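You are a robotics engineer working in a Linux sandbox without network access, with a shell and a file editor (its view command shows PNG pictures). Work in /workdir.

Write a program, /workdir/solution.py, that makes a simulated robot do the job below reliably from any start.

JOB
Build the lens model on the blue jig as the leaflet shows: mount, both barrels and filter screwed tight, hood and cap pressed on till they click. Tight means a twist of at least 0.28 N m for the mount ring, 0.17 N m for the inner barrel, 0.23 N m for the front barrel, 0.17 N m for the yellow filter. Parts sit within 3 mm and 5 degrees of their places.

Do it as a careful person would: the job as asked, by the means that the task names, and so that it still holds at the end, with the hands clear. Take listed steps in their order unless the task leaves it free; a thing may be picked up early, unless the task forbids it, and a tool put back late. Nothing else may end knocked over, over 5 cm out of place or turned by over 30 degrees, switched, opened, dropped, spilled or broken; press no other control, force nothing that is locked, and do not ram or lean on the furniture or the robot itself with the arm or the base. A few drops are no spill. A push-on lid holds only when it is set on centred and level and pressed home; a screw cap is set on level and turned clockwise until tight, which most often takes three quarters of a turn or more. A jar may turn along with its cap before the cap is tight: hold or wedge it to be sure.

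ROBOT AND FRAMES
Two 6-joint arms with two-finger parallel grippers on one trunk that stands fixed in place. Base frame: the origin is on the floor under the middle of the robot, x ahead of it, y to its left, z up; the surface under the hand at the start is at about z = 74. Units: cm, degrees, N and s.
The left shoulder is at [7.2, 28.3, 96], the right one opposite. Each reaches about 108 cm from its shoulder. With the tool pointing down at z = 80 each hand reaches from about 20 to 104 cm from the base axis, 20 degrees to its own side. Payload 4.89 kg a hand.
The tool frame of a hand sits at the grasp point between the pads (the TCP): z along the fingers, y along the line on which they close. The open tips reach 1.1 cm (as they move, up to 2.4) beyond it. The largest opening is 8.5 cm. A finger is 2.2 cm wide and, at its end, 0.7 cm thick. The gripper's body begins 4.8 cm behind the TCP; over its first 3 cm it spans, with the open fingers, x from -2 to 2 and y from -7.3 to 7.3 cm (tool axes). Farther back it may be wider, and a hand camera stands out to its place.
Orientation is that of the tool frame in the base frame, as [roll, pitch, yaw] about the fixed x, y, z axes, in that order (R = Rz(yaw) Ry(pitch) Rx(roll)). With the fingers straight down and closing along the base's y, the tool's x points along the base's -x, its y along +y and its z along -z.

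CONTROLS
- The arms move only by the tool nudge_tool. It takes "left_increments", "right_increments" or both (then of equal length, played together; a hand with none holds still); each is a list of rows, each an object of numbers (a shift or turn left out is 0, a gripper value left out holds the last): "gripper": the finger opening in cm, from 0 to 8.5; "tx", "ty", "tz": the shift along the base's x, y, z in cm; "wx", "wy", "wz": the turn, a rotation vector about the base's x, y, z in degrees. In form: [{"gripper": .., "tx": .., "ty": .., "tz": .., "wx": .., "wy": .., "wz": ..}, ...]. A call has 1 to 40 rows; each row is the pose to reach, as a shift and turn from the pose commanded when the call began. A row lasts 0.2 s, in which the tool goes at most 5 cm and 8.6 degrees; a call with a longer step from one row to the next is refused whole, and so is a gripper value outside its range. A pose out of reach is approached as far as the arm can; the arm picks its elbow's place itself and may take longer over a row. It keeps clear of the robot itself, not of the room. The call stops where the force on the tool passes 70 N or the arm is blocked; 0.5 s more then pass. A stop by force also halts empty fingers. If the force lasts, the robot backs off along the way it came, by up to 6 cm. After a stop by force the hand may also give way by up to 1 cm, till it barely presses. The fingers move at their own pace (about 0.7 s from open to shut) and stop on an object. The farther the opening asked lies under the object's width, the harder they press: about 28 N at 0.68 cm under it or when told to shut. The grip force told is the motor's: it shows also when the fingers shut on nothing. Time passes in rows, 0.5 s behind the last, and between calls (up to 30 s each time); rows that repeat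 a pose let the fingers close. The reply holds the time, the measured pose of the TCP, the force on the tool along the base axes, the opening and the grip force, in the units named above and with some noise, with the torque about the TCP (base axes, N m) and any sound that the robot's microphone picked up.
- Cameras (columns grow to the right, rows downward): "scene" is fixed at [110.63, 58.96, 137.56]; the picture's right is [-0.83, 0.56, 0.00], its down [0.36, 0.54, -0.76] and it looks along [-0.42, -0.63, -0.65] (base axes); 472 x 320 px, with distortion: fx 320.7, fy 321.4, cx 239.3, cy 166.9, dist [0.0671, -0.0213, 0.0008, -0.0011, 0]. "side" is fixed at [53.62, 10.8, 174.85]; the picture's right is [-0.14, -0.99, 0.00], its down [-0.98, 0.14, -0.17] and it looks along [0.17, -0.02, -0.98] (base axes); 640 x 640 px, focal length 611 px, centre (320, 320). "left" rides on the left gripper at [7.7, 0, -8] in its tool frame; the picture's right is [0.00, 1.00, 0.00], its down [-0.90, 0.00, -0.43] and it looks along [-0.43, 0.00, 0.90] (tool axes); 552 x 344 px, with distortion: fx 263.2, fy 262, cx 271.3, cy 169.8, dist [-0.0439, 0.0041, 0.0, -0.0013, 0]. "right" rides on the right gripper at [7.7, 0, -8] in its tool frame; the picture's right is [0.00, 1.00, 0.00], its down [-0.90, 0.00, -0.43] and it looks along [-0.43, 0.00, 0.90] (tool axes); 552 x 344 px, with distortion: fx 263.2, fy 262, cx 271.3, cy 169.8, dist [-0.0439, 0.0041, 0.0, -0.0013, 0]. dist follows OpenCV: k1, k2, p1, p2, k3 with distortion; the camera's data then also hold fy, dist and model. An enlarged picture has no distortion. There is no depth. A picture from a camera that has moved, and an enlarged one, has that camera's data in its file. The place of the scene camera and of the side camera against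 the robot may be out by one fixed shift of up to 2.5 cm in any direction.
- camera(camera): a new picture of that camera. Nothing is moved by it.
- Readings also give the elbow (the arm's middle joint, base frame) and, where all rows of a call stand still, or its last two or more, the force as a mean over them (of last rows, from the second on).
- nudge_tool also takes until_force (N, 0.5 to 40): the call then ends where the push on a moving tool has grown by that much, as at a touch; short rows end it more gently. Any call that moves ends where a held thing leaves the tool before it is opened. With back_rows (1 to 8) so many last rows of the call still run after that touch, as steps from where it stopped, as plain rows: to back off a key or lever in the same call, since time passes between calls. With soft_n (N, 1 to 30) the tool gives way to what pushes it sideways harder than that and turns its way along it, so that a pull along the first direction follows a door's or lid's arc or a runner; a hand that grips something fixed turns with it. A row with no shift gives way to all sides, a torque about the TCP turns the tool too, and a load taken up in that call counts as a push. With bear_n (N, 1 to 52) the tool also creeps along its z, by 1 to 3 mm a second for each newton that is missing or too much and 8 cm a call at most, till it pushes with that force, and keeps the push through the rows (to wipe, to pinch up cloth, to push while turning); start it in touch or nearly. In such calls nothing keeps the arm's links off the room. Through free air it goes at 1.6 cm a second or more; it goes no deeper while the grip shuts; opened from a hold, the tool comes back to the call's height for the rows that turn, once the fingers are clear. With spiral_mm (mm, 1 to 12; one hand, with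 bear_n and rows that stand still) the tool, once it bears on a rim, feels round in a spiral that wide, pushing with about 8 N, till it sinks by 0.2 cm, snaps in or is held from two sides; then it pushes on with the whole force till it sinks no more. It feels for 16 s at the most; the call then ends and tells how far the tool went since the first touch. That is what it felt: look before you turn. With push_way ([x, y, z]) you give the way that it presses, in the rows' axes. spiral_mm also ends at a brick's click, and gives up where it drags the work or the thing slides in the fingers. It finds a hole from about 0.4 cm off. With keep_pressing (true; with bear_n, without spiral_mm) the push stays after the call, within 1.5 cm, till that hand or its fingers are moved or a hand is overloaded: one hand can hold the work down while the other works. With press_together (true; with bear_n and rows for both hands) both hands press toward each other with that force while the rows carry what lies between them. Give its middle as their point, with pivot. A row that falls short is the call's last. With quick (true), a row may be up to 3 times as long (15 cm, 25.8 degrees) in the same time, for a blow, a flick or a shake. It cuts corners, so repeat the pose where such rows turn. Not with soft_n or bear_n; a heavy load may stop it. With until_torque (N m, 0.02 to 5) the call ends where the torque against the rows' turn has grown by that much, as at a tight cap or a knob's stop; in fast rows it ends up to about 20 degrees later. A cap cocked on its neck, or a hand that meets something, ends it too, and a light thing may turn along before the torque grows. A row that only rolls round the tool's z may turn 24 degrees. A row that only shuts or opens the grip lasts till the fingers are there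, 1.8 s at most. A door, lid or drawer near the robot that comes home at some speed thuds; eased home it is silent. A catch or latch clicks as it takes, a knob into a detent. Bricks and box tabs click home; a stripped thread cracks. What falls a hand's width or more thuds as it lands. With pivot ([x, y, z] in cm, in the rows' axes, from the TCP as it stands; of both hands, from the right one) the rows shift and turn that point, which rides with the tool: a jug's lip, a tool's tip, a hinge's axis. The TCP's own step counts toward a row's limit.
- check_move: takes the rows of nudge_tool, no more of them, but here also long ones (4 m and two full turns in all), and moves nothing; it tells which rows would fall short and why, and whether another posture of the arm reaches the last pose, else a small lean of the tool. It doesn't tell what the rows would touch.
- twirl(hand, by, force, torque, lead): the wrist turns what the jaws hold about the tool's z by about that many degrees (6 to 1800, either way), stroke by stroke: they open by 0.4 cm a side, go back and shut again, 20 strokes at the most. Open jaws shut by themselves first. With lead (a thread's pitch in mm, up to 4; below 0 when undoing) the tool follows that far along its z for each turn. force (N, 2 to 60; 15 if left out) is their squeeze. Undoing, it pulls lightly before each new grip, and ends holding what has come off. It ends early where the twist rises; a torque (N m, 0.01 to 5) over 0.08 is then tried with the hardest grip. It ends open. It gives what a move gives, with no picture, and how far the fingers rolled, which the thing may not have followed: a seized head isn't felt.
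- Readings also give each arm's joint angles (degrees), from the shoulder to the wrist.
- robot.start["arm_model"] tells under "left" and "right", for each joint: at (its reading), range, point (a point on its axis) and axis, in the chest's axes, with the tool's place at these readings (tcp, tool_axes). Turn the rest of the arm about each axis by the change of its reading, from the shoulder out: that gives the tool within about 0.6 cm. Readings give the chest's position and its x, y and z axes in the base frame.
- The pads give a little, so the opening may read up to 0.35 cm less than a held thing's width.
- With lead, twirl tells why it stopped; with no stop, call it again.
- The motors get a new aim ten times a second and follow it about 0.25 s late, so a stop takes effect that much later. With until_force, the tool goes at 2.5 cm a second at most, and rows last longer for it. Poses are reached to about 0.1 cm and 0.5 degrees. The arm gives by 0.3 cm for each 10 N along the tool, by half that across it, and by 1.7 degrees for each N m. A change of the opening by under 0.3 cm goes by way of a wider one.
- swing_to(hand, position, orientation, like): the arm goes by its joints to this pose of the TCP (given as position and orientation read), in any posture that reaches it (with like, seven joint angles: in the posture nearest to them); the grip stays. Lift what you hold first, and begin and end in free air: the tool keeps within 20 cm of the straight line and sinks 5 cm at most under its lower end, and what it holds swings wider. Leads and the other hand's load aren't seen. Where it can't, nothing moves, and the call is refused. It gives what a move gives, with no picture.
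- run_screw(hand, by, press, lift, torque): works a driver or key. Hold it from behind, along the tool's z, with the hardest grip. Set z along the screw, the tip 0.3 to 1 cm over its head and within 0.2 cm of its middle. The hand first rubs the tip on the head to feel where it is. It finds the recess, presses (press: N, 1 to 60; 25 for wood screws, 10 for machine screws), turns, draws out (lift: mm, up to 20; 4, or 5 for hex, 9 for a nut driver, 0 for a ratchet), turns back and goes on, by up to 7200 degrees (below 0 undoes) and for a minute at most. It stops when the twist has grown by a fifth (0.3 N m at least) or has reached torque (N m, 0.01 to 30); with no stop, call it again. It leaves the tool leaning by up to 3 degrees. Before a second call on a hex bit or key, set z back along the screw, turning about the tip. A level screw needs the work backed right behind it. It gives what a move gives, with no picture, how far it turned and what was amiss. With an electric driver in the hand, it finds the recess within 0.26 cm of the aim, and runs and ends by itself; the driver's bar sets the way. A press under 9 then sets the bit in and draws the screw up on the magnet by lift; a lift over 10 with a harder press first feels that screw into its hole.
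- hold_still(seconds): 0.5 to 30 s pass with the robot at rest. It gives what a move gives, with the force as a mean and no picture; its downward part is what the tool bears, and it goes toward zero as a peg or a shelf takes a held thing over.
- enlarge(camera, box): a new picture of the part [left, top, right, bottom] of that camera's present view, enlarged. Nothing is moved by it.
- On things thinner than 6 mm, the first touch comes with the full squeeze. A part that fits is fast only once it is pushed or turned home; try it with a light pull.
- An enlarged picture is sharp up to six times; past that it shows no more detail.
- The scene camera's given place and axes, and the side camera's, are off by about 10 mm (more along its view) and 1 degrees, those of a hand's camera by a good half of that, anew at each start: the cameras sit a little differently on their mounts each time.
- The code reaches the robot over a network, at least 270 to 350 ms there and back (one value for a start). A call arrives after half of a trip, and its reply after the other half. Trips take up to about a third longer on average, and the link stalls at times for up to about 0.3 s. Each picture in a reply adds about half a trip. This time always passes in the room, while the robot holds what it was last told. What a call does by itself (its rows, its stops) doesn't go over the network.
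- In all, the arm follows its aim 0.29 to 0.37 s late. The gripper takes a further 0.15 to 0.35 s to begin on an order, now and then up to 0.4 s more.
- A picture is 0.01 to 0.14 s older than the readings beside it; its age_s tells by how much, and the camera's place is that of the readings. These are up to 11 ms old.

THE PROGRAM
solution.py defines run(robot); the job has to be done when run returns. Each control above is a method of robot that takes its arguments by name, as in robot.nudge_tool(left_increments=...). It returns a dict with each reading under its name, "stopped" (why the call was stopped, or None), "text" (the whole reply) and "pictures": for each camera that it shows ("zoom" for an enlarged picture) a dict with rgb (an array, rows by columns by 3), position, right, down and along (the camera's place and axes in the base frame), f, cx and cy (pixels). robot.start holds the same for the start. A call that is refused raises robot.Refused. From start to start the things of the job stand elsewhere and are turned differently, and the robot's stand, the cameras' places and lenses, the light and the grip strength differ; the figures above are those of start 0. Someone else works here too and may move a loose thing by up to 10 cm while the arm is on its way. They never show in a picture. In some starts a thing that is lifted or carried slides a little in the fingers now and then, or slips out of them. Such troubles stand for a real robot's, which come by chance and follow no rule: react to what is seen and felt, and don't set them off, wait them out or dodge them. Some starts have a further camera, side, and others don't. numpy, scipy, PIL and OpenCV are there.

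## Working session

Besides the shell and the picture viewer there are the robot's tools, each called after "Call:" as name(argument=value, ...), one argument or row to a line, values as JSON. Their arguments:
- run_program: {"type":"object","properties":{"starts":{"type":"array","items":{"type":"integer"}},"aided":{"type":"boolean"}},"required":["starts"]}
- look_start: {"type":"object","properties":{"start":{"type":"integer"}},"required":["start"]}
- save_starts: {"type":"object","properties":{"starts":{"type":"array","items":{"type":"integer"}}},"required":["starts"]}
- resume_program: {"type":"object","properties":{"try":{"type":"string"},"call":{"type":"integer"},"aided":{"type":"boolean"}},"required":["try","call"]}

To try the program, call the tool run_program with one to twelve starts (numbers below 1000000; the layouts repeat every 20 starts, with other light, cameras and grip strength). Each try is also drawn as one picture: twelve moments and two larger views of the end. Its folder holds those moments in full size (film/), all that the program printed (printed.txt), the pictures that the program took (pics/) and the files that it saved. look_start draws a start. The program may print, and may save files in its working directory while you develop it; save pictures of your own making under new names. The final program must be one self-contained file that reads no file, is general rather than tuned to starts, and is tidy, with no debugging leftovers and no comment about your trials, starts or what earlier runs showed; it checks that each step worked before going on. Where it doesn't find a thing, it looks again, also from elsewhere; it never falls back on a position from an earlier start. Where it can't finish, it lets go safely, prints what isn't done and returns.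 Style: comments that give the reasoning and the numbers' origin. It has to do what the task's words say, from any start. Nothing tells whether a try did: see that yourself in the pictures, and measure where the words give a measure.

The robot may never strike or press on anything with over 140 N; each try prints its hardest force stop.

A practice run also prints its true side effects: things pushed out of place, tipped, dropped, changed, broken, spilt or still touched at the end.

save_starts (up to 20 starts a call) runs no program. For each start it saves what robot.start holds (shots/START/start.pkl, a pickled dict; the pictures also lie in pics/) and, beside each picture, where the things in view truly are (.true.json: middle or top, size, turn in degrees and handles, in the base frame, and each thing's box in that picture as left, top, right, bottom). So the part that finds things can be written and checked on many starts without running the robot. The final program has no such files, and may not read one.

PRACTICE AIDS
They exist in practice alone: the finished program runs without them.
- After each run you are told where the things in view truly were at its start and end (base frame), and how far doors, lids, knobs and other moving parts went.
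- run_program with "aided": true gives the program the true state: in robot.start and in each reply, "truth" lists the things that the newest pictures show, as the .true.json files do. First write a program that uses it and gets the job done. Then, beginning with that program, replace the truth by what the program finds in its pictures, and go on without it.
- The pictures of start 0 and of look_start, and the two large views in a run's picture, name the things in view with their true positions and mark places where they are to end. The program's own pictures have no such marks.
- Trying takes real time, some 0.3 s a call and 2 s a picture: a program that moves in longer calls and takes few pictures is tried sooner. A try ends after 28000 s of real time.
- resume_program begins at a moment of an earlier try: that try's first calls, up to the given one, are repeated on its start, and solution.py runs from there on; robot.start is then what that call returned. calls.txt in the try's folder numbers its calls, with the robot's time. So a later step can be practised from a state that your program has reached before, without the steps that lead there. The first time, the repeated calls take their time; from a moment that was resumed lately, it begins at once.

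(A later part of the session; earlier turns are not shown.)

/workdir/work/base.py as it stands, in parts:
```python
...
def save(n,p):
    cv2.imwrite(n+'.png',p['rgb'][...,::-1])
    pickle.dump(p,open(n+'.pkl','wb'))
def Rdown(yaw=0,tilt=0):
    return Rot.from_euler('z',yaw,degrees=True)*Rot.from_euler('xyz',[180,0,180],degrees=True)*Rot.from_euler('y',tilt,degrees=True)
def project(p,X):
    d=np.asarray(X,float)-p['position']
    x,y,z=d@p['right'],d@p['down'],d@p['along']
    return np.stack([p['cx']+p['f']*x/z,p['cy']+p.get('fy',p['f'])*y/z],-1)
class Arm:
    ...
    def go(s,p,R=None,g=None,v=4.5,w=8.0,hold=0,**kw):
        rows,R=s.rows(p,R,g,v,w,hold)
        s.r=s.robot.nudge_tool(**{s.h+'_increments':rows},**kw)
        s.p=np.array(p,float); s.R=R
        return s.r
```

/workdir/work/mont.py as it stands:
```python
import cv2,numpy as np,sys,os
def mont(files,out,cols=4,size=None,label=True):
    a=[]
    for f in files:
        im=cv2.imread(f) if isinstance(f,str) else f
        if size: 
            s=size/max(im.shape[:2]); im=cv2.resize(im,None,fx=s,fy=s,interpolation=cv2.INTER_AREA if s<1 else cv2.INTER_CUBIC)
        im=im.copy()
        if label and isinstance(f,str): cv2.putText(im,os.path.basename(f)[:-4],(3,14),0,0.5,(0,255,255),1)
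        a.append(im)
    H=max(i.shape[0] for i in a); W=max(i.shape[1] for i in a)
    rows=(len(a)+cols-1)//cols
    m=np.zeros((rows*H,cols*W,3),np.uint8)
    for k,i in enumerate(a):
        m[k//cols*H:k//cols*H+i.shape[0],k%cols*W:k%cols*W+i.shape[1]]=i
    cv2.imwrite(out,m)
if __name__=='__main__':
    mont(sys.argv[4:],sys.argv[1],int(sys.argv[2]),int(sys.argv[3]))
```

View /workdir/work/m.png

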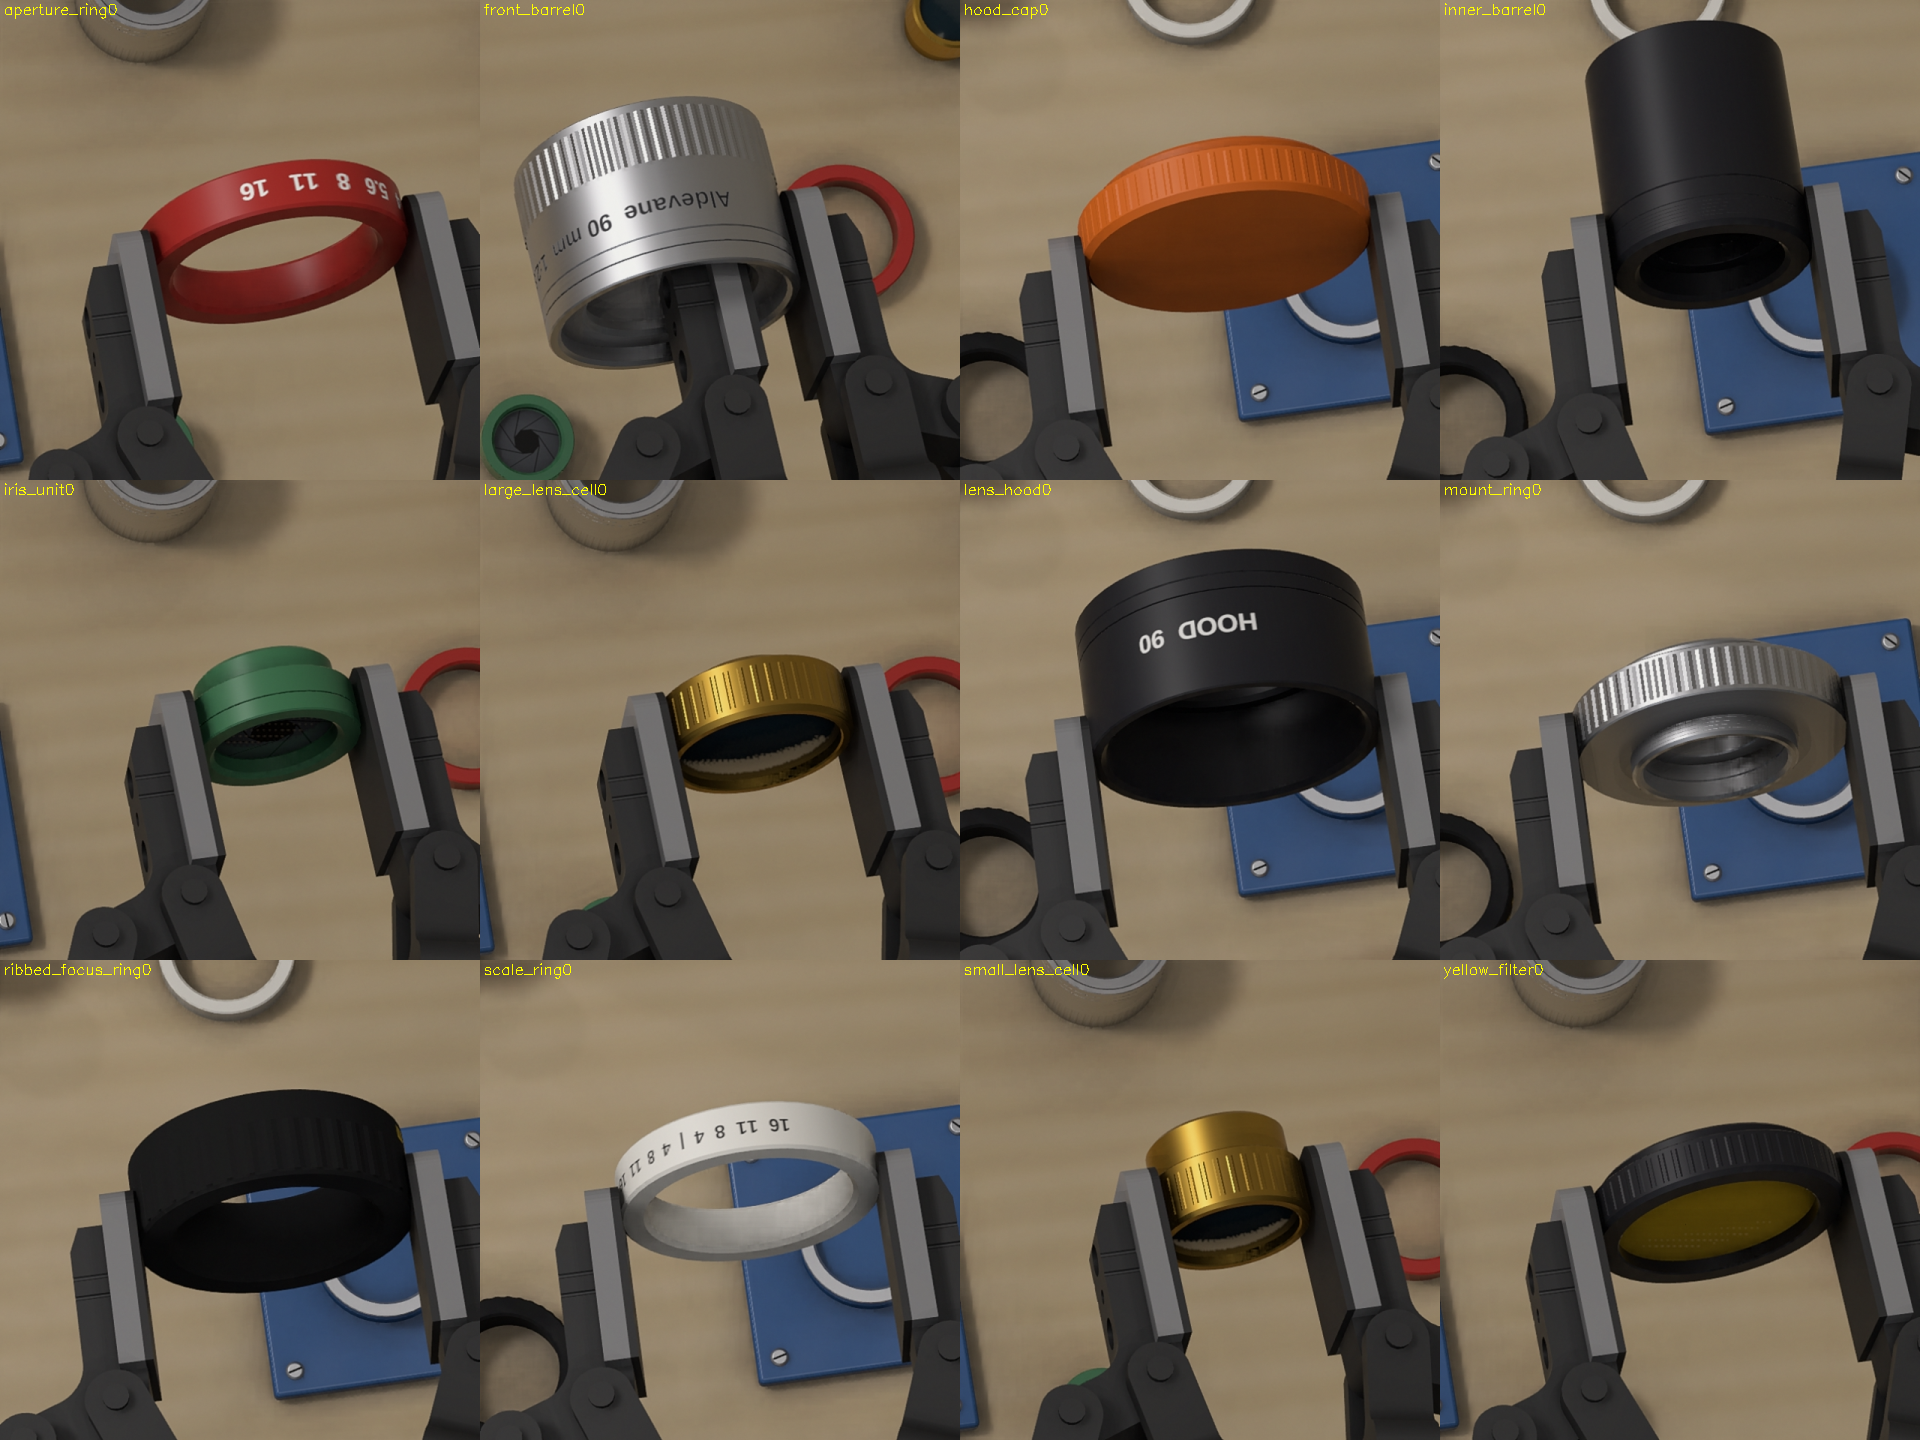

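View /workdir/work/m1.png

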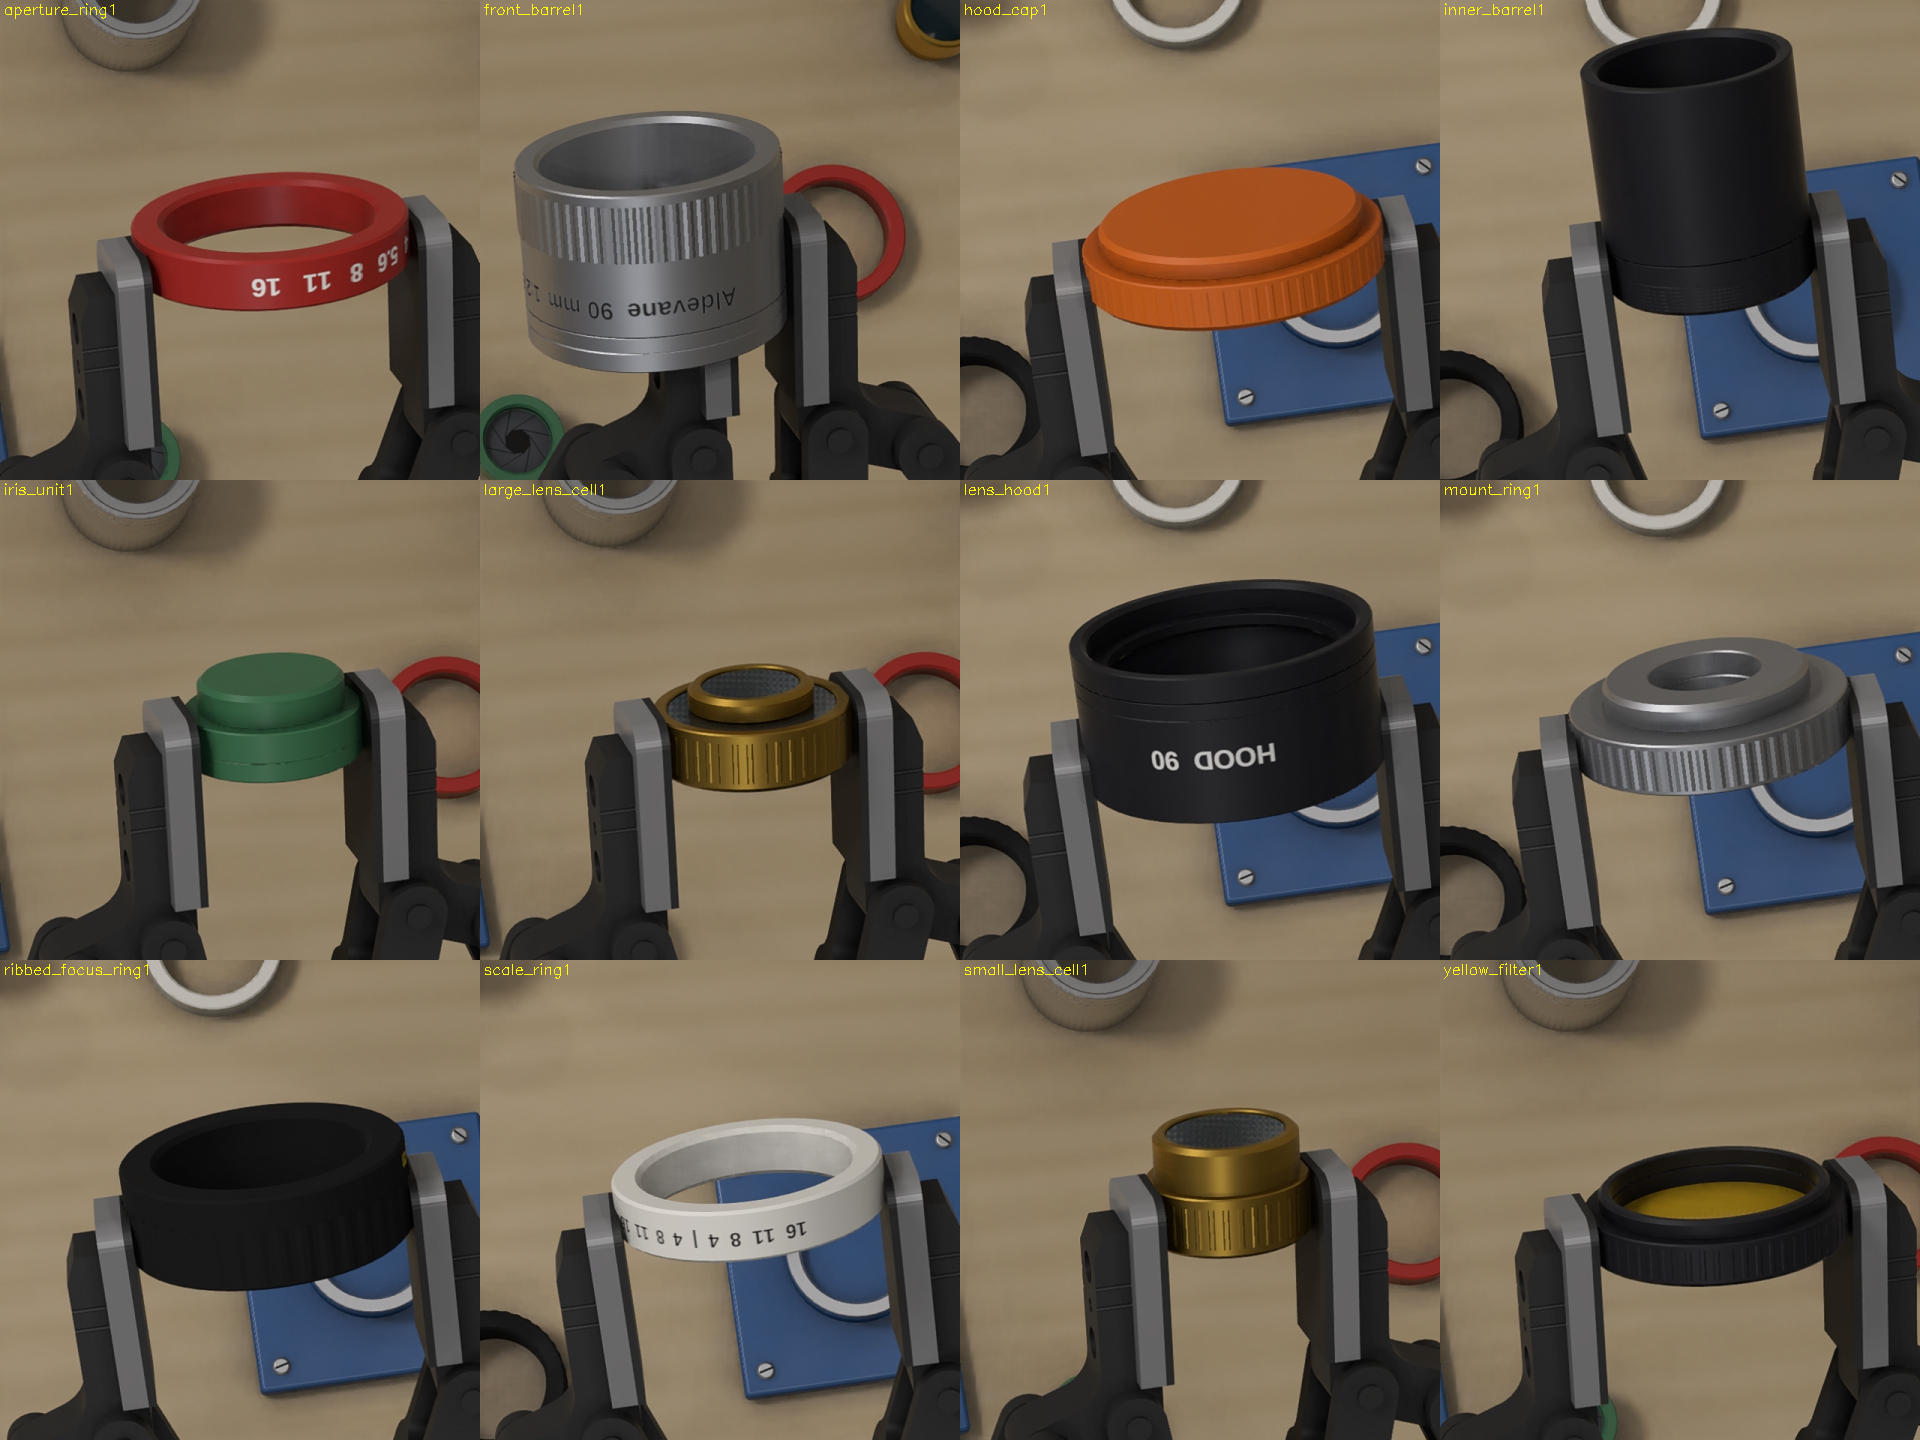

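```bash
cd /workdir; cat > work/reach.py <<'E'
import json,glob,numpy as np,pickle,cv2
def back(p,uv,z):
    K=np.array([[p['f'],0,p['cx']],[0,p.get('fy',p['f']),p['cy']],[0,0,1]])
    xy=cv2.undistortPoints(np.array(uv,float).reshape(-1,1,2),K,np.array(p.get('dist',[0]*5),float)).reshape(-1,2)
    d=xy[:,:1]*p['right']+xy[:,1:]*p['down']+p['along']
    return p['position']+d*((z-p['position'][2])/d[:,2:])
for i in range(20):
    d={}
    for f in glob.glob(f'shots/{i}/pics/*.true.json'):
        for t in json.load(open(f))['things']: d[t['name']]=t
    s=pickle.load(open(f'shots/{i}/start.pkl','rb'))
    p=s['pictures']['scene']
    tt=json.load(open(f'shots/{i}/pics/000_scene.true.json'))['things']
    off=np.median([np.array(t['centre'])-back(p,[(t['box'][0]+t['box'][2])/2,(t['box'][1]+t['box'][3])/2],t['centre'][2])[0] for t in tt],0)
    im=p['rgb'].astype(int)
    m=((im[...,2]>im[...,0]+25)&(im[...,2]>im[...,1]+10)).astype(np.uint8)
    n,lab,st,c=cv2.connectedComponentsWithStats(cv2.morphologyEx(m,cv2.MORPH_CLOSE,np.ones((7,7),np.uint8)))
    mid=np.mean([t['centre'] for t in d.values()],0)
    best=min([k for k in range(1,n) if st[k,4]>300],key=lambda k:np.linalg.norm(back(p,c[k],74.7)[0]-mid))
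    J=back(p,c[best],74.7)[0]+off
    B=np.array([[6,42],[6,-42]])
    far={n:np.linalg.norm(B-np.array(t['centre'][:2]),axis=1) for n,t in d.items()}
    print(i,'jig',J[:2].round(1),np.linalg.norm(B-J[:2],axis=1).round(1),'nearest part',min(np.linalg.norm(np.array(t['centre'][:2])-J[:2]) for t in d.values()).round(1),[(n,d[n]['centre'][:2],v.round(0).tolist()) for n,v in far.items() if v.min()>90], s['arm_model']['left']['point'][0],s['chest position'])
E
python3 work/reach.py
```

```text
0 jig [78.3  5.2] [81.1 86.4] nearest part 10.8 [('scale ring', [90.6, 9.2], [91.0, 99.0]), ('front barrel', [90.6, -7.0], [98.0, 92.0])] [6.0, 42.0, 0.0] [0.01, 0.01, 96.02]
1 jig [73.2 14.8] [72.5 88. ] nearest part 10.1 [] [6.0, 42.0, 0.0] [0.0, 0.01, 96.02]
2 jig [73.   9.8] [74.3 84.7] nearest part 11.5 [] [6.0, 42.0, 0.0] [-0.01, 0.01, 95.99]
3 jig [78.  10.4] [78.6 89. ] nearest part 10.9 [('lens hood', [105.7, 33.1], [100.0, 125.0])] [6.0, 42.0, 0.0] [0.0, 0.0, 96.0]
4 jig [82.6  9.4] [83.3 92.2] nearest part 11.6 [('scale ring', [96.7, 7.0], [97.0, 103.0]), ('mount ring', [92.9, 17.8], [90.0, 105.0]), ('front barrel', [92.8, -2.6], [98.0, 95.0])] [6.0, 42.0, 0.0] [0.01, 0.01, 95.99]
5 jig [87.8 15. ] [86.2 99.7] nearest part 8.4 [('large lens cell', [100.8, 33.2], [95.0, 121.0]), ('inner barrel', [99.0, 11.7], [98.0, 107.0]), ('front barrel', [95.6, -0.1], [99.0, 99.0])] [6.0, 42.0, 0.0] [-0.01, 0.01, 96.02]
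6 jig [82.9 15.5] [81.4 96. ] nearest part 10.4 [('front barrel', [93.1, 10.8], [93.0, 102.0]), ('hood cap', [95.8, -4.1], [101.0, 97.0])] [6.0, 42.0, 0.0] [0.0, -0.0, 95.99]
7 jig [83.1  9.5] [83.6 92.7] nearest part 11.0 [('mount ring', [106.9, 34.0], [101.0, 126.0]), ('hood cap', [95.1, 0.5], [98.0, 99.0])] [6.0, 42.0, 0.0] [-0.0, 0.01, 95.98]
8 jig [68.2  5.1] [72.3 78.1] nearest part 8.9 [] [6.0, 42.0, 0.0] [0.01, 0.01, 95.99]
9 jig [72.9  9.9] [74.2 84.6] nearest part 9.5 [] [6.0, 42.0, 0.0] [-0.01, -0.02, 95.99]
10 jig [67.9 10.6] [69.4 81.2] nearest part 11.6 [] [6.0, 42.0, 0.0] [0.0, -0.01, 95.99]
11 jig [82.8  5.2] [85.1 90.2] nearest part 10.4 [('aperture ring', [97.4, -16.0], [108.0, 95.0]), ('inner barrel', [98.2, 21.5], [94.0, 112.0]), ('front barrel', [92.6, 1.8], [95.0, 97.0])] [6.0, 42.0, 0.0] [-0.01, 0.0, 96.01]
12 jig [83.   0.2] [87.7 87.8] nearest part 11.9 [('inner barrel', [96.8, -8.7], [104.0, 97.0]), ('yellow filter', [95.4, 3.0], [98.0, 100.0])] [6.0, 42.0, 0.0] [-0.01, -0.01, 95.99]
13 jig [83.3  0.1] [88. 88.] nearest part 10.8 [('small lens cell', [96.8, 7.0], [97.0, 103.0]), ('large lens cell', [102.9, 28.8], [98.0, 120.0]), ('hood cap', [92.3, -14.7], [103.0, 91.0])] [6.0, 42.0, 0.0] [-0.01, -0.0, 95.99]
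14 jig [73.2  4.9] [76.8 82. ] nearest part 11.6 [] [6.0, 42.0, 0.0] [-0.02, -0.0, 96.01]Traceback (most recent call last):
  File "/workdir/work/reach.py", line 14, in <module>
    off=np.median([np.array(t['centre'])-back(p,[(t['box'][0]+t['box'][2])/2,(t['box'][1]+t['box'][3])/2],t['centre'][2])[0] for t in tt],0)
                                                  ~^^^^^^^
KeyError: 'box'
```

```bash
cd /workdir; cat work/base.py > solution.py; cat >> solution.py <<'E'
def run(robot):
    L=Arm(robot,'left'); Rr=Arm(robot,'right')
    def show(tag,A,r):
        h=A.h
        R=Rot.from_euler('xyz',r[h+'_orientation'],degrees=True)
        print(tag,r['time_s'],'err',(np.array(r[h+'_position'])-A.p).round(2),(R*A.R.inv()).as_rotvec(degrees=True).round(1),r[h+'_joint angles'],r['stopped'], [k for k in r if 'short' in k])
    A=L
    for P in ([70,20,85],[78,5,85]):
        show('go',A,A.go(P))
        for k in range(4): show(' hold',A,robot.hold_still(seconds=0.5))
        show(' zero',A,A.go(A.p))
        show(' zero',A,A.go(A.p,hold=2))
        for d in ([.05,0,0],[.05,0,0],[.05,0,0],[-.05,0,0],[-.05,0,0],[-.05,0,0],[0,.1,0],[0,.1,0],[0,-.1,0],[0,-.1,0],[0,0,-.5],[0,0,-.5],[0,0,-2],[0,0,1],[0,0,2]):
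            show(' '+str(d),A,A.go(A.p+d))
        show(' slowdown',A,A.go(A.p+[0,0,-3],v=0.3))
        show(' slowup',A,A.go(A.p+[0,0,3],v=0.3))
        show(' yaw',A,A.go(A.p,Rdown(40)))
        show(' yaw',A,A.go(A.p,Rdown(0)))
    J=np.array([78.3,5.2,75.5])
    for A in (L,Rr):
        if A is Rr: L.go([50,45,100],Rdown(0))
        az=np.degrees(np.arctan2(J[1]-(42 if A is L else -42),J[0]-6))
        k=0
        for yaw,tilt,d,off in [(0,0,16,0),(0,0,24,-15),(-70,0,18,0),(-140,0,18,-10),(-140,-20,18,0),(-70,-20,22,0),(0,20,18,-10),(70,0,18,0),(140,0,18,-10),(140,-25,20,5),(70,0,26,-15),(0,0,20,0)]:
            R=Rdown(az+yaw,tilt)
            a=np.radians(25.5+off)
            P=J-R.apply(np.array([7.7,0,-8])+d*np.array([-np.sin(a),0,np.cos(a)]))
            r=A.go(P,R,hold=2); show('cal',A,r)
            p=robot.camera(camera=A.h)['pictures'][A.h]
            u,v=project(p,J); s=263*4.2/d
            z=robot.enlarge(camera=A.h,box=[int(u-s),int(max(0,v-s)),int(u+s),int(v+s)])
            save(f'cal_{A.h}_{k:02d}',z['pictures']['zoom']); k+=1
    r=Rr.go([90.6,-7,90],Rdown(0)); print(r['text'])
    r=Rr.go([80,-7,90],Rdown(0)); print(r['text'])
E
```

```text
(no output)
```

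Call:
run_program(
  starts=[0],
)

```text
start 0: the program ran to its end; ended at 175 s after 127 calls; force stops 0; side effects: none; picture: runs/005_start0/film.png
truly, at the start (base frame, cm): small lens cell middle [87.2, -22.6, 75.1], turned -130.0 degrees; scale ring middle [90.6, 9.2, 74.5], turned 117.0 degrees; ribbed focus ring middle [74.8, 19.0, 74.9], turned -31.0 degrees; aperture ring middle [79.4, -17.3, 74.5], turned 56.0 degrees; iris unit middle [72.8, -4.1, 74.8], turned 110.0 degrees; large lens cell middle [66.3, -7.3, 74.8], turned 44.0 degrees; mount ring middle [84.7, 37.7, 74.9], turned 101.0 degrees; inner barrel middle [92.6, 19.8, 76.2], turned -64.0 degrees; front barrel middle [90.6, -7.0, 75.7], turned 125.0 degrees; yellow filter middle [57.0, -8.0, 74.6], turned -86.0 degrees; lens hood middle [74.3, 39.7, 75.4], turned 100.0 degrees; hood cap middle [66.7, 5.1, 74.7], turned -96.0 degrees
truly, at the end (base frame, cm): small lens cell middle [87.2, -22.6, 75.1], turned -130.0 degrees; scale ring middle [90.6, 9.2, 74.5], turned 117.0 degrees; ribbed focus ring middle [74.8, 19.0, 74.9], turned -31.0 degrees; aperture ring middle [79.4, -17.3, 74.5], turned 56.0 degrees; iris unit middle [72.8, -4.1, 74.8], turned 110.0 degrees; large lens cell middle [66.3, -7.3, 74.8], turned 44.0 degrees; mount ring middle [84.7, 37.7, 74.9], turned 101.0 degrees; inner barrel middle [92.6, 19.8, 76.2], turned -64.0 degrees; front barrel middle [90.6, -7.0, 75.7], turned 125.0 degrees; yellow filter middle [57.0, -8.0, 74.6], turned -86.0 degrees; lens hood middle [74.3, 39.7, 75.4], turned 100.0 degrees; hood cap middle [66.7, 5.1, 74.7], turned -96.0 degrees; leaflet middle [108.2, 5.1, 87.3], turned -85.0 degrees
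0.9, 0.0, 41.9, 102.5, 89.9, 61.0] None []
cal 139.9 err [-0.02 -0.02  0.  ] [0.1 0.1 0.2] [22.6, 56.1, 0.0, 49.6, 105.7, 89.8, 129.3] None []
cal 142.6 err [-0.57 -1.77  0.43] [ 6.2 -2.   0.2] [27.4, 79.0, 0.0, 4.1, 73.7, 99.7, 134.9] None []
cal 146.8 err [-0.66 -1.82  0.31] [ 4.   5.2 -0. ] [30.3, 51.9, 0.0, 57.9, 115.2, 102.3, 66.6] None []
cal 150.0 err [-5.08 -1.83  1.51] [ -2.1 -13.1 -30.7] [25.7, 78.8, 0.0, 2.2, 71.1, 91.9, 24.6] None []
cal 154.3 err [-5.08 -1.74  1.55] [  9.1   4.2 -31.9] [21.6, 49.1, 0.0, 63.6, 114.9, 80.4, -49.3] None []
cal 158.5 err [-5.02 -1.83  1.55] [ -0.7   9.8 -32.1] [23.8, 51.2, 0.0, 55.0, 98.4, 84.3, -117.5] None []
cal 161.1 err [-9.09 -1.46  2.41] [-12.5   1.  -29.3] [20.3, 74.5, 0.0, 10.3, 63.3, 78.5, -123.0] None []
cal 165.5 err [-8.88 -1.26  2.35] [ -0.2  -1.  -32.1] [28.4, 44.1, 0.0, 56.2, 100.9, 90.8, -42.6] None []
cal 169.7 err [-8.76 -1.38  2.35] [ -1.1  -0.  -32. ] [26.1, 44.8, 0.0, 66.0, 110.1, 90.8, 25.0] None []
time_s: 172.8
left_position: [48.23, 48.36, 101.07]
left_orientation: [-179.6, 1.0, 166.9]
left_force: [1.4, -0.5, 0.0]
left_torque: [0.01, -0.03, -0.02]
left_grip_width: 8.53
left_grip_force: 0.0
left_joint angles: [-27.5, -9.3, 0.0, 118.3, 109.5, 89.0, -40.6]
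left_elbow: [0.14, 37.99, 138.05]
right_position: [81.71, -8.27, 92.22]
right_orientation: [-179.0, -0.5, 148.1]
right_force: [1.1, 0.4, -0.7]
right_torque: [0.0, 0.01, 0.02]
right_grip_width: 8.51
right_grip_force: 0.2
right_joint angles: [14.8, 51.9, 0.0, 46.2, 97.1, 90.3, 46.7]
right_elbow: [38.19, -32.76, 122.24]
right joints allow a turn about the tool's z of: [120.0, -220.0]
chest position: [0.02, 0.01, 96.02]
chest axes: [[1.0, -0.0001, -0.0001], [0.0001, 1.0, 0.0], [0.0001, 0.0, 1.0]]
time_s: 174.4
left_position: [48.2, 48.36, 101.08]
left_orientation: [-179.5, 1.0, 166.9]
left_force: [0.3, 0.1, 0.7]
left_torque: [-0.03, -0.02, 0.04]
left_grip_width: 8.53
left_grip_force: 0.1
left_joint angles: [-27.5, -9.3, 0.0, 118.3, 109.4, 89.0, -40.6]
left_elbow: [0.14, 37.99, 138.05]
right_position: [71.11, -8.57, 92.08]
right_orientation: [-179.2, -0.3, 148.1]
right_force: [0.1, 0.1, 0.2]
right_torque: [-0.01, -0.02, 0.03]
right_grip_width: 8.51
right_grip_force: 0.1
right_joint angles: [16.7, 36.9, 0.0, 73.3, 109.5, 90.3, 48.6]
right_elbow: [30.36, -34.02, 130.31]
right joints allow a turn about the tool's z of: [120.0, -220.0]
chest position: [-0.0, 0.01, 96.02]
chest axes: [[1.0, -0.0001, 0.0001], [0.0001, 1.0, 0.0], [-0.0001, 0.0, 1.0]]
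```

```bash
cd /workdir/runs/005_start0; cut -c1-300 printed.txt; python3 /workdir/work/mont.py /workdir/work/m.png 6 320 cal*.png
```

```text
go 1.8 err [ 0.03 -0.33  0.19] [ 0.1  0.1 -0. ] [7.9, 34.2, 0.0, 89.4, 123.5, 90.1, 7.8] None []
 hold 3.2 err [ 0.02 -0.32  0.18] [0. 0. 0.] [7.8, 34.2, 0.0, 89.5, 123.7, 90.0, 7.8] None []
 hold 4.5 err [ 0.02 -0.32  0.18] [0. 0. 0.] [7.8, 34.2, 0.0, 89.5, 123.7, 90.0, 7.8] None []
 hold 5.9 err [ 0.02 -0.32  0.18] [0. 0. 0.] [7.8, 34.2, 0.0, 89.5, 123.7, 90.0, 7.8] None []
 hold 7.2 err [ 0.02 -0.32  0.18] [0. 0. 0.] [7.8, 34.2, 0.0, 89.5, 123.7, 90.0, 7.8] None []
 zero 8.3 err [ 0.02 -0.32  0.18] [0. 0. 0.] [7.8, 34.2, 0.0, 89.5, 123.7, 90.0, 7.8] None []
 zero 10.1 err [ 0.02 -0.32  0.18] [0. 0. 0.] [7.8, 34.2, 0.0, 89.5, 123.7, 90.0, 7.8] None []
 [0.05, 0, 0] 11.3 err [ 0.02 -0.13  0.19] [0. 0. 0.] [7.6, 34.1, 0.0, 89.6, 123.8, 90.0, 7.6] None []
 [0.05, 0, 0] 12.4 err [-0.05 -0.13  0.08] [0. 0. 0.] [7.7, 34.2, 0.0, 89.7, 123.9, 90.0, 7.6] None []
 [0.05, 0, 0] 13.6 err [-0.09 -0.13  0.09] [0. 0. 0.] [7.7, 34.2, 0.0, 89.7, 123.9, 90.0, 7.6] None []
 [-0.05, 0, 0] 14.8 err [-0.04 -0.13  0.08] [0. 0. 0.] [7.7, 34.2, 0.0, 89.7, 123.9, 90.0, 7.6] None []
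 [-0.05, 0, 0] 16.0 err [-0.01 -0.03 -0.03] [0. 0. 0.] [7.6, 34.2, 0.0, 89.8, 124.1, 90.0, 7.5] None []
 [-0.05, 0, 0] 17.2 err [ 0.04 -0.06  0.11] [0. 0. 0.] [7.6, 34.1, 0.0, 89.8, 123.9, 90.0, 7.6] None []
 [0, 0.1, 0] 18.4 err [ 0.1  -0.08 -0.02] [0. 0. 0.] [7.5, 34.2, 0.0, 89.8, 124.0, 90.0, 7.5] None []
 [0, 0.1, 0] 19.5 err [ 0.04 -0.08  0.02] [0. 0. 0.] [7.4, 34.1, 0.0, 89.9, 124.1, 90.0, 7.4] None []
 [0, -0.1, 0] 20.7 err [ 0.02  0.04 -0.09] [0. 0. 0.] [7.4, 34.2, 0.0, 90.0, 124.2, 90.0, 7.4] None []
 [0, -0.1, 0] 21.9 err [ 0.04 -0.01 -0.08] [0. 0. 0.] [7.6, 34.3, 0.0, 89.8, 124.1, 90.0, 7.5] None []
 [0, 0, -0.5] 23.1 err [ 0.05  0.01 -0.04] [0. 0. 0.] [7.5, 34.6, 0.0, 90.0, 124.7, 90.0, 7.5] None []
 [0, 0, -0.5] 24.3 err [0.07 0.   0.06] [0. 0. 0.] [7.5, 35.0, 0.0, 90.2, 125.2, 90.0, 7.5] None []
 [0, 0, -2] 25.5 err [ 0.05 -0.01 -0.01] [0. 0. 0.] [7.6, 36.6, 0.0, 91.0, 127.6, 90.0, 7.5] None []
 [0, 0, 1] 26.6 err [ 0.11  0.06 -0.06] [0. 0. 0.] [7.5, 35.9, 0.0, 90.6, 126.5, 90.0, 7.4] None []
 [0, 0, 2] 27.8 err [ 0.08 -0.01  0.07] [0. 0. 0.] [7.6, 34.2, 0.0, 89.7, 124.0, 90.0, 7.5] None []
 slowdown 30.8 err [ 0.   -0.06 -0.03] [0. 0. 0.] [7.6, 36.6, 0.0, 91.1, 127.7, 90.0, 7.6] None []
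 slowup 33.8 err [-0.06  0.03  0.03] [0. 0. 0.] [7.5, 34.1, 0.0, 90.0, 124.1, 90.0, 7.5] None []
 yaw 35.8 err [-0.09  0.07  0.03] [-0.  -0.   0.2] [7.5, 34.0, 0.0, 90.1, 124.1, 90.0, 47.7] None []
 yaw 37.7 err [ 0.04 -0.09  0.05] [-0.   0.  -0.1] [7.6, 34.2, 0.0, 89.8, 124.0, 90.0, 7.6] None []
go 39.5 err [ 0.25  0.13 -0.32] [ 0.2  0.2 -0. ] [17.6, 51.5, 0.0, 58.6, 110.0, 90.1, 17.6] None []
 hold 40.9 err [ 0.23  0.14 -0.33] [-0.  0. -0.] [17.5, 51.4, 0.0, 58.9, 110.3, 90.0, 17.6] None []
 hold 42.2 err [ 0.23  0.14 -0.34] [-0.  0. -0.] [17.5, 51.4, 0.0, 58.9, 110.3, 90.0, 17.6] None []
 hold 43.6 err [ 0.23  0.14 -0.34] [-0.  0. -0.] [17.5, 51.4, 0.0, 58.9, 110.3, 90.0, 17.6] None []
 hold 44.9 err [ 0.23  0.14 -0.34] [-0.  0. -0.] [17.5, 51.4, 0.0, 58.9, 110.3, 90.0, 17.6] None []
 zero 46.1 err [ 0.23  0.14 -0.34] [-0.  0. -0.] [17.5, 51.4, 0.0, 58.9, 110.3, 90.0, 17.6] None []
 zero 47.7 err [ 0.23  0.14 -0.34] [-0.  0. -0.] [17.5, 51.4, 0.0, 58.9, 110.3, 90.0, 17.6] None []
 [0.05, 0, 0] 48.9 err [ 0.16  0.13 -0.22] [-0.  0. -0.] [17.5, 51.4, 0.0, 58.9, 110.2, 90.0, 17.6] None []
 [0.05, 0, 0] 50.0 err [ 0.21  0.07 -0.11] [-0.  0. -0.] [17.6, 51.5, 0.0, 58.5, 110.0, 90.0, 17.6] None []
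 [0.05, 0, 0] 51.2 err [ 0.16  0.07 -0.12] [-0.  0. -0.] [17.6, 51.5, 0.0, 58.5, 110.0, 90.0, 17.6] None []
 [-0.05, 0, 0] 52.4 err [ 0.17  0.   -0.01] [-0.  0. -0.] [17.6, 51.4, 0.0, 58.5, 109.9, 90.0, 17.6] None []
 [-0.05, 0, 0] 53.7 err [ 0.09  0.05 -0.01] [-0.  0. -0.] [17.6, 51.2, 0.0, 58.8, 110.0, 90.0, 17.6] None []
 [-0.05, 0, 0] 54.9 err [ 0.05  0.   -0.02] [-0.  0. -0.] [17.7, 51.1, 0.0, 59.1, 110.2, 90.0, 17.7] None []
 [0, 0.1, 0] 56.0 err [ 0.07 -0.01 -0.01] [-0.  0. -0.] [17.6, 51.1, 0.0, 59.1, 110.1, 90.0, 17.6] None []
 [0, 0.1, 0] 57.2 err [ 0.05  0.05 -0.03] [-0.  0. -0.] [17.5, 51.0, 0.0, 59.3, 110.3, 90.0, 17.5] None []
 [0, -0.1, 0] 58.4 err [-0.03 -0.01 -0.03] [-0.  0. -0.] [17.6, 50.9, 0.0, 59.4, 110.3, 90.0, 17.6] None []
 [0, -0.1, 0] 59.5 err [ 0.02  0.04 -0.03] [-0.  0. -0.] [17.6, 51.1, 0.0, 59.1, 110.1, 90.0, 17.6] None []
 [0, 0, -0.5] 60.7 err [ 0.02 -0.04  0.05] [-0.  0. -0.] [17.7, 51.3, 0.0, 59.3, 110.6, 90.0, 17.7] None []
 [0, 0, -0.5] 61.9 err [-0.07  0.04  0.12] [-0.  0. -0.] [17.7, 51.4, 0.0, 59.8, 111.2, 90.0, 17.7] None []
 [0, 0, -2] 63.0 err [-0.07  0.03 -0.01] [-0.   0.1  0. ] [17.7, 52.7, 0.0, 60.7, 113.3, 90.0, 17.7] None []
 [0, 0, 1] 64.2 err [-0.02  0.14 -0.03] [-0.  0. -0.] [17.6, 52.1, 0.0, 60.4, 112.4, 90.0, 17.6] None []
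 [0, 0, 2] 65.4 err [0.   0.1  0.07] [-0.  0. -0.] [17.6, 50.9, 0.0, 59.2, 110.1, 90.0, 17.6] None []
 slowdown 68.4 err [ 0.05  0.09 -0.03] [-0.  0. -0.] [17.6, 52.8, 0.0, 60.5, 113.2, 90.0, 17.6] None []
 slowup 71.3 err [-0.13 -0.01 -0.02] [-0.  0. -0.] [17.7, 50.9, 0.0, 59.4, 110.3, 90.0, 17.7] None []
 yaw 73.3 err [ 0.02 -0.13  0.02] [-0.  -0.  -0.1] [17.8, 51.2, 0.0, 58.9, 110.0, 90.0, 57.7] None []
 yaw 75.3 err [-0.07 -0.06 -0.03] [-0.   0.  -0.1] [17.7, 51.0, 0.0, 59.1, 110.1, 90.0, 17.7] None []
cal 77.5 err [-0.01  0.04 -0.05] [ 0.   0.1 -0. ] [17.5, 54.3, 0.0, 57.7, 111.9, 90.0, -9.4] None []
cal 80.5 err [-0.18 -0.07  0.18] [ 0.   0.1 -0. ] [17.9, 54.3, 0.0, 43.5, 97.7, 90.0, -9.0] None []
cal 84.7 err [-0.08 -0.01 -0.11] [ 0.1  0.2 -0.2] [17.5, 52.1, 0.0, 59.3, 111.1, 90.0, -79.7] None []
cal 88.9 err [ 0.08  0.   -0.04] [ 0.1 -0.1 -0. ] [18.6, 48.3, 0.0, 64.6, 112.9, 90.2, -148.4] None []
cal 91.9 err [0.16 0.13 0.09] [ 0. -0. -0.] [13.8, 71.6, 0.0, 18.7, 72.4, 81.2, -154.6] None []
cal 96.0 err [ 0.09 -0.12  0.01] [0.  0.1 0. ] [7.3, 46.5, 0.0, 68.3, 114.9, 70.0, -89.6] None []
cal 100.1 err [-0.8   1.55  0.54] [ -6.8  -3.9 -12. ] [17.7, 79.2, 0.0, 2.5, 68.3, 91.4, -21.7] None []
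cal 104.5 err [-0.95  1.64  0.55] [  4.7  -4.8 -13.1] [18.3, 48.3, 0.0, 66.8, 118.8, 95.5, 48.0] None []
cal 108.7 err [-0.93  1.61  0.62] [  5.7   2.5 -13.1] [16.5, 48.0, 0.0, 63.4, 107.9, 95.2, 116.6] None []
cal 111.9 err [-1.68  3.4   0.95] [ -1.    4.9 -12.1] [24.0, 79.3, 0.0, 3.4, 63.7, 107.9, 126.9] None []
cal 116.3 err [-1.91  3.29  1.09] [  0.4  -1.3 -13.1] [13.9, 43.5, 0.0, 59.4, 104.1, 90.5, 43.8] None []
cal 120.4 err [-1.78  3.41  1.17] [ -0.9  -0.7 -12.9] [15.1, 44.2, 0.0, 69.4, 114.4, 89.2, -24.8] None []
cal 128.4 err [-0.1   0.34 -0.07] [ 0.1  0.2 -0. ] [24.5, 63.5, 0.0, 39.5, 103.0, 89.8, -8.6] None []
cal 131.3 err [-0.09  0.06 -0.01] [ 0.2  0.1 -0. ] [24.5, 68.9, 0.0, 15.3, 84.1, 89.8, -8.5] None []
cal 135.5 err [ 0.06 -0.17  0.04] [-0.   0.3 -0. ] [24.1, 60.9, 0.0, 41.9, 102.5, 89.9, 61.0] None []
cal 139.9 err [-0.02 -0.02  0.  ] [0.1 0.1 0.2] [22.6, 56.1, 0.0, 49.6, 105.7, 89.8, 129.3] None []
cal 142.6 err [-0.57 -1.77  0.43] [ 6.2 -2.   0.2] [27.4, 79.0, 0.0, 4.1, 73.7, 99.7, 134.9] None []
cal 146.8 err [-0.66 -1.82  0.31] [ 4.   5.2 -0. ] [30.3, 51.9, 0.0, 57.9, 115.2, 102.3, 66.6] None []
cal 150.0 err [-5.08 -1.83  1.51] [ -2.1 -13.1 -30.7] [25.7, 78.8, 0.0, 2.2, 71.1, 91.9, 24.6] None []
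cal 154.3 err [-5.08 -1.74  1.55] [  9.1   4.2 -31.9] [21.6, 49.1, 0.0, 63.6, 114.9, 80.4, -49.3] None []
cal 158.5 err [-5.02 -1.83  1.55] [ -0.7   9.8 -32.1] [23.8, 51.2, 0.0, 55.0, 98.4, 84.3, -117.5] None []
cal 161.1 err [-9.09 -1.46  2.41] [-12.5   1.  -29.3] [20.3, 74.5, 0.0, 10.3, 63.3, 78.5, -123.0] None []
cal 165.5 err [-8.88 -1.26  2.35] [ -0.2  -1.  -32.1] [28.4, 44.1, 0.0, 56.2, 100.9, 90.8, -42.6] None []
cal 169.7 err [-8.76 -1.38  2.35] [ -1.1  -0.  -32. ] [26.1, 44.8, 0.0, 66.0, 110.1, 90.8, 25.0] None []
time_s: 172.8
left_position: [48.23, 48.36, 101.07]
left_orientation: [-179.6, 1.0, 166.9]
left_force: [1.4, -0.5, 0.0]
left_torque: [0.01, -0.03, -0.02]
left_grip_width: 8.53
left_grip_force: 0.0
left_joint angles: [-27.5, -9.3, 0.0, 118.3, 109.5, 89.0, -40.6]
left_elbow: [0.14, 37.99, 138.05]
right_position: [81.71, -8.27, 92.22]
right_orientation: [-179.0, -0.5, 148.1]
right_force: [1.1, 0.4, -0.7]
right_torque: [0.0, 0.01, 0.02]
right_grip_width: 8.51
right_grip_force: 0.2
right_joint angles: [14.8, 51.9, 0.0, 46.2, 97.1, 90.3, 46.7]
right_elbow: [38.19, -32.76, 122.24]
right joints allow a turn about the tool's z of: [120.0, -220.0]
chest position: [0.02, 0.01, 96.02]
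chest axes: [[1.0, -0.0001, -0.0001], [0.0001, 1.0, 0.0], [0.0001, 0.0, 1.0]]
time_s: 174.4
left_position: [48.2, 48.36, 101.08]
left_orientation: [-179.5, 1.0, 166.9]
left_force: [0.3, 0.1, 0.7]
left_torque: [-0.03, -0.02, 0.04]
left_grip_width: 8.53
left_grip_force: 0.1
left_joint angles: [-27.5, -9.3, 0.0, 118.3, 109.4, 89.0, -40.6]
left_elbow: [0.14, 37.99, 138.05]
right_position: [71.11, -8.57, 92.08]
right_orientation: [-179.2, -0.3, 148.1]
right_force: [0.1, 0.1, 0.2]
right_torque: [-0.01, -0.02, 0.03]
right_grip_width: 8.51
right_grip_force: 0.1
right_joint angles: [16.7, 36.9, 0.0, 73.3, 109.5, 90.3, 48.6]
right_elbow: [30.36, -34.02, 130.31]
right joints allow a turn about the tool's z of: [120.0, -220.0]
chest position: [-0.0, 0.01, 96.02]
chest axes: [[1.0, -0.0001, 0.0001], [0.0001, 1.0, 0.0], [-0.0001, 0.0, 1.0]]
```

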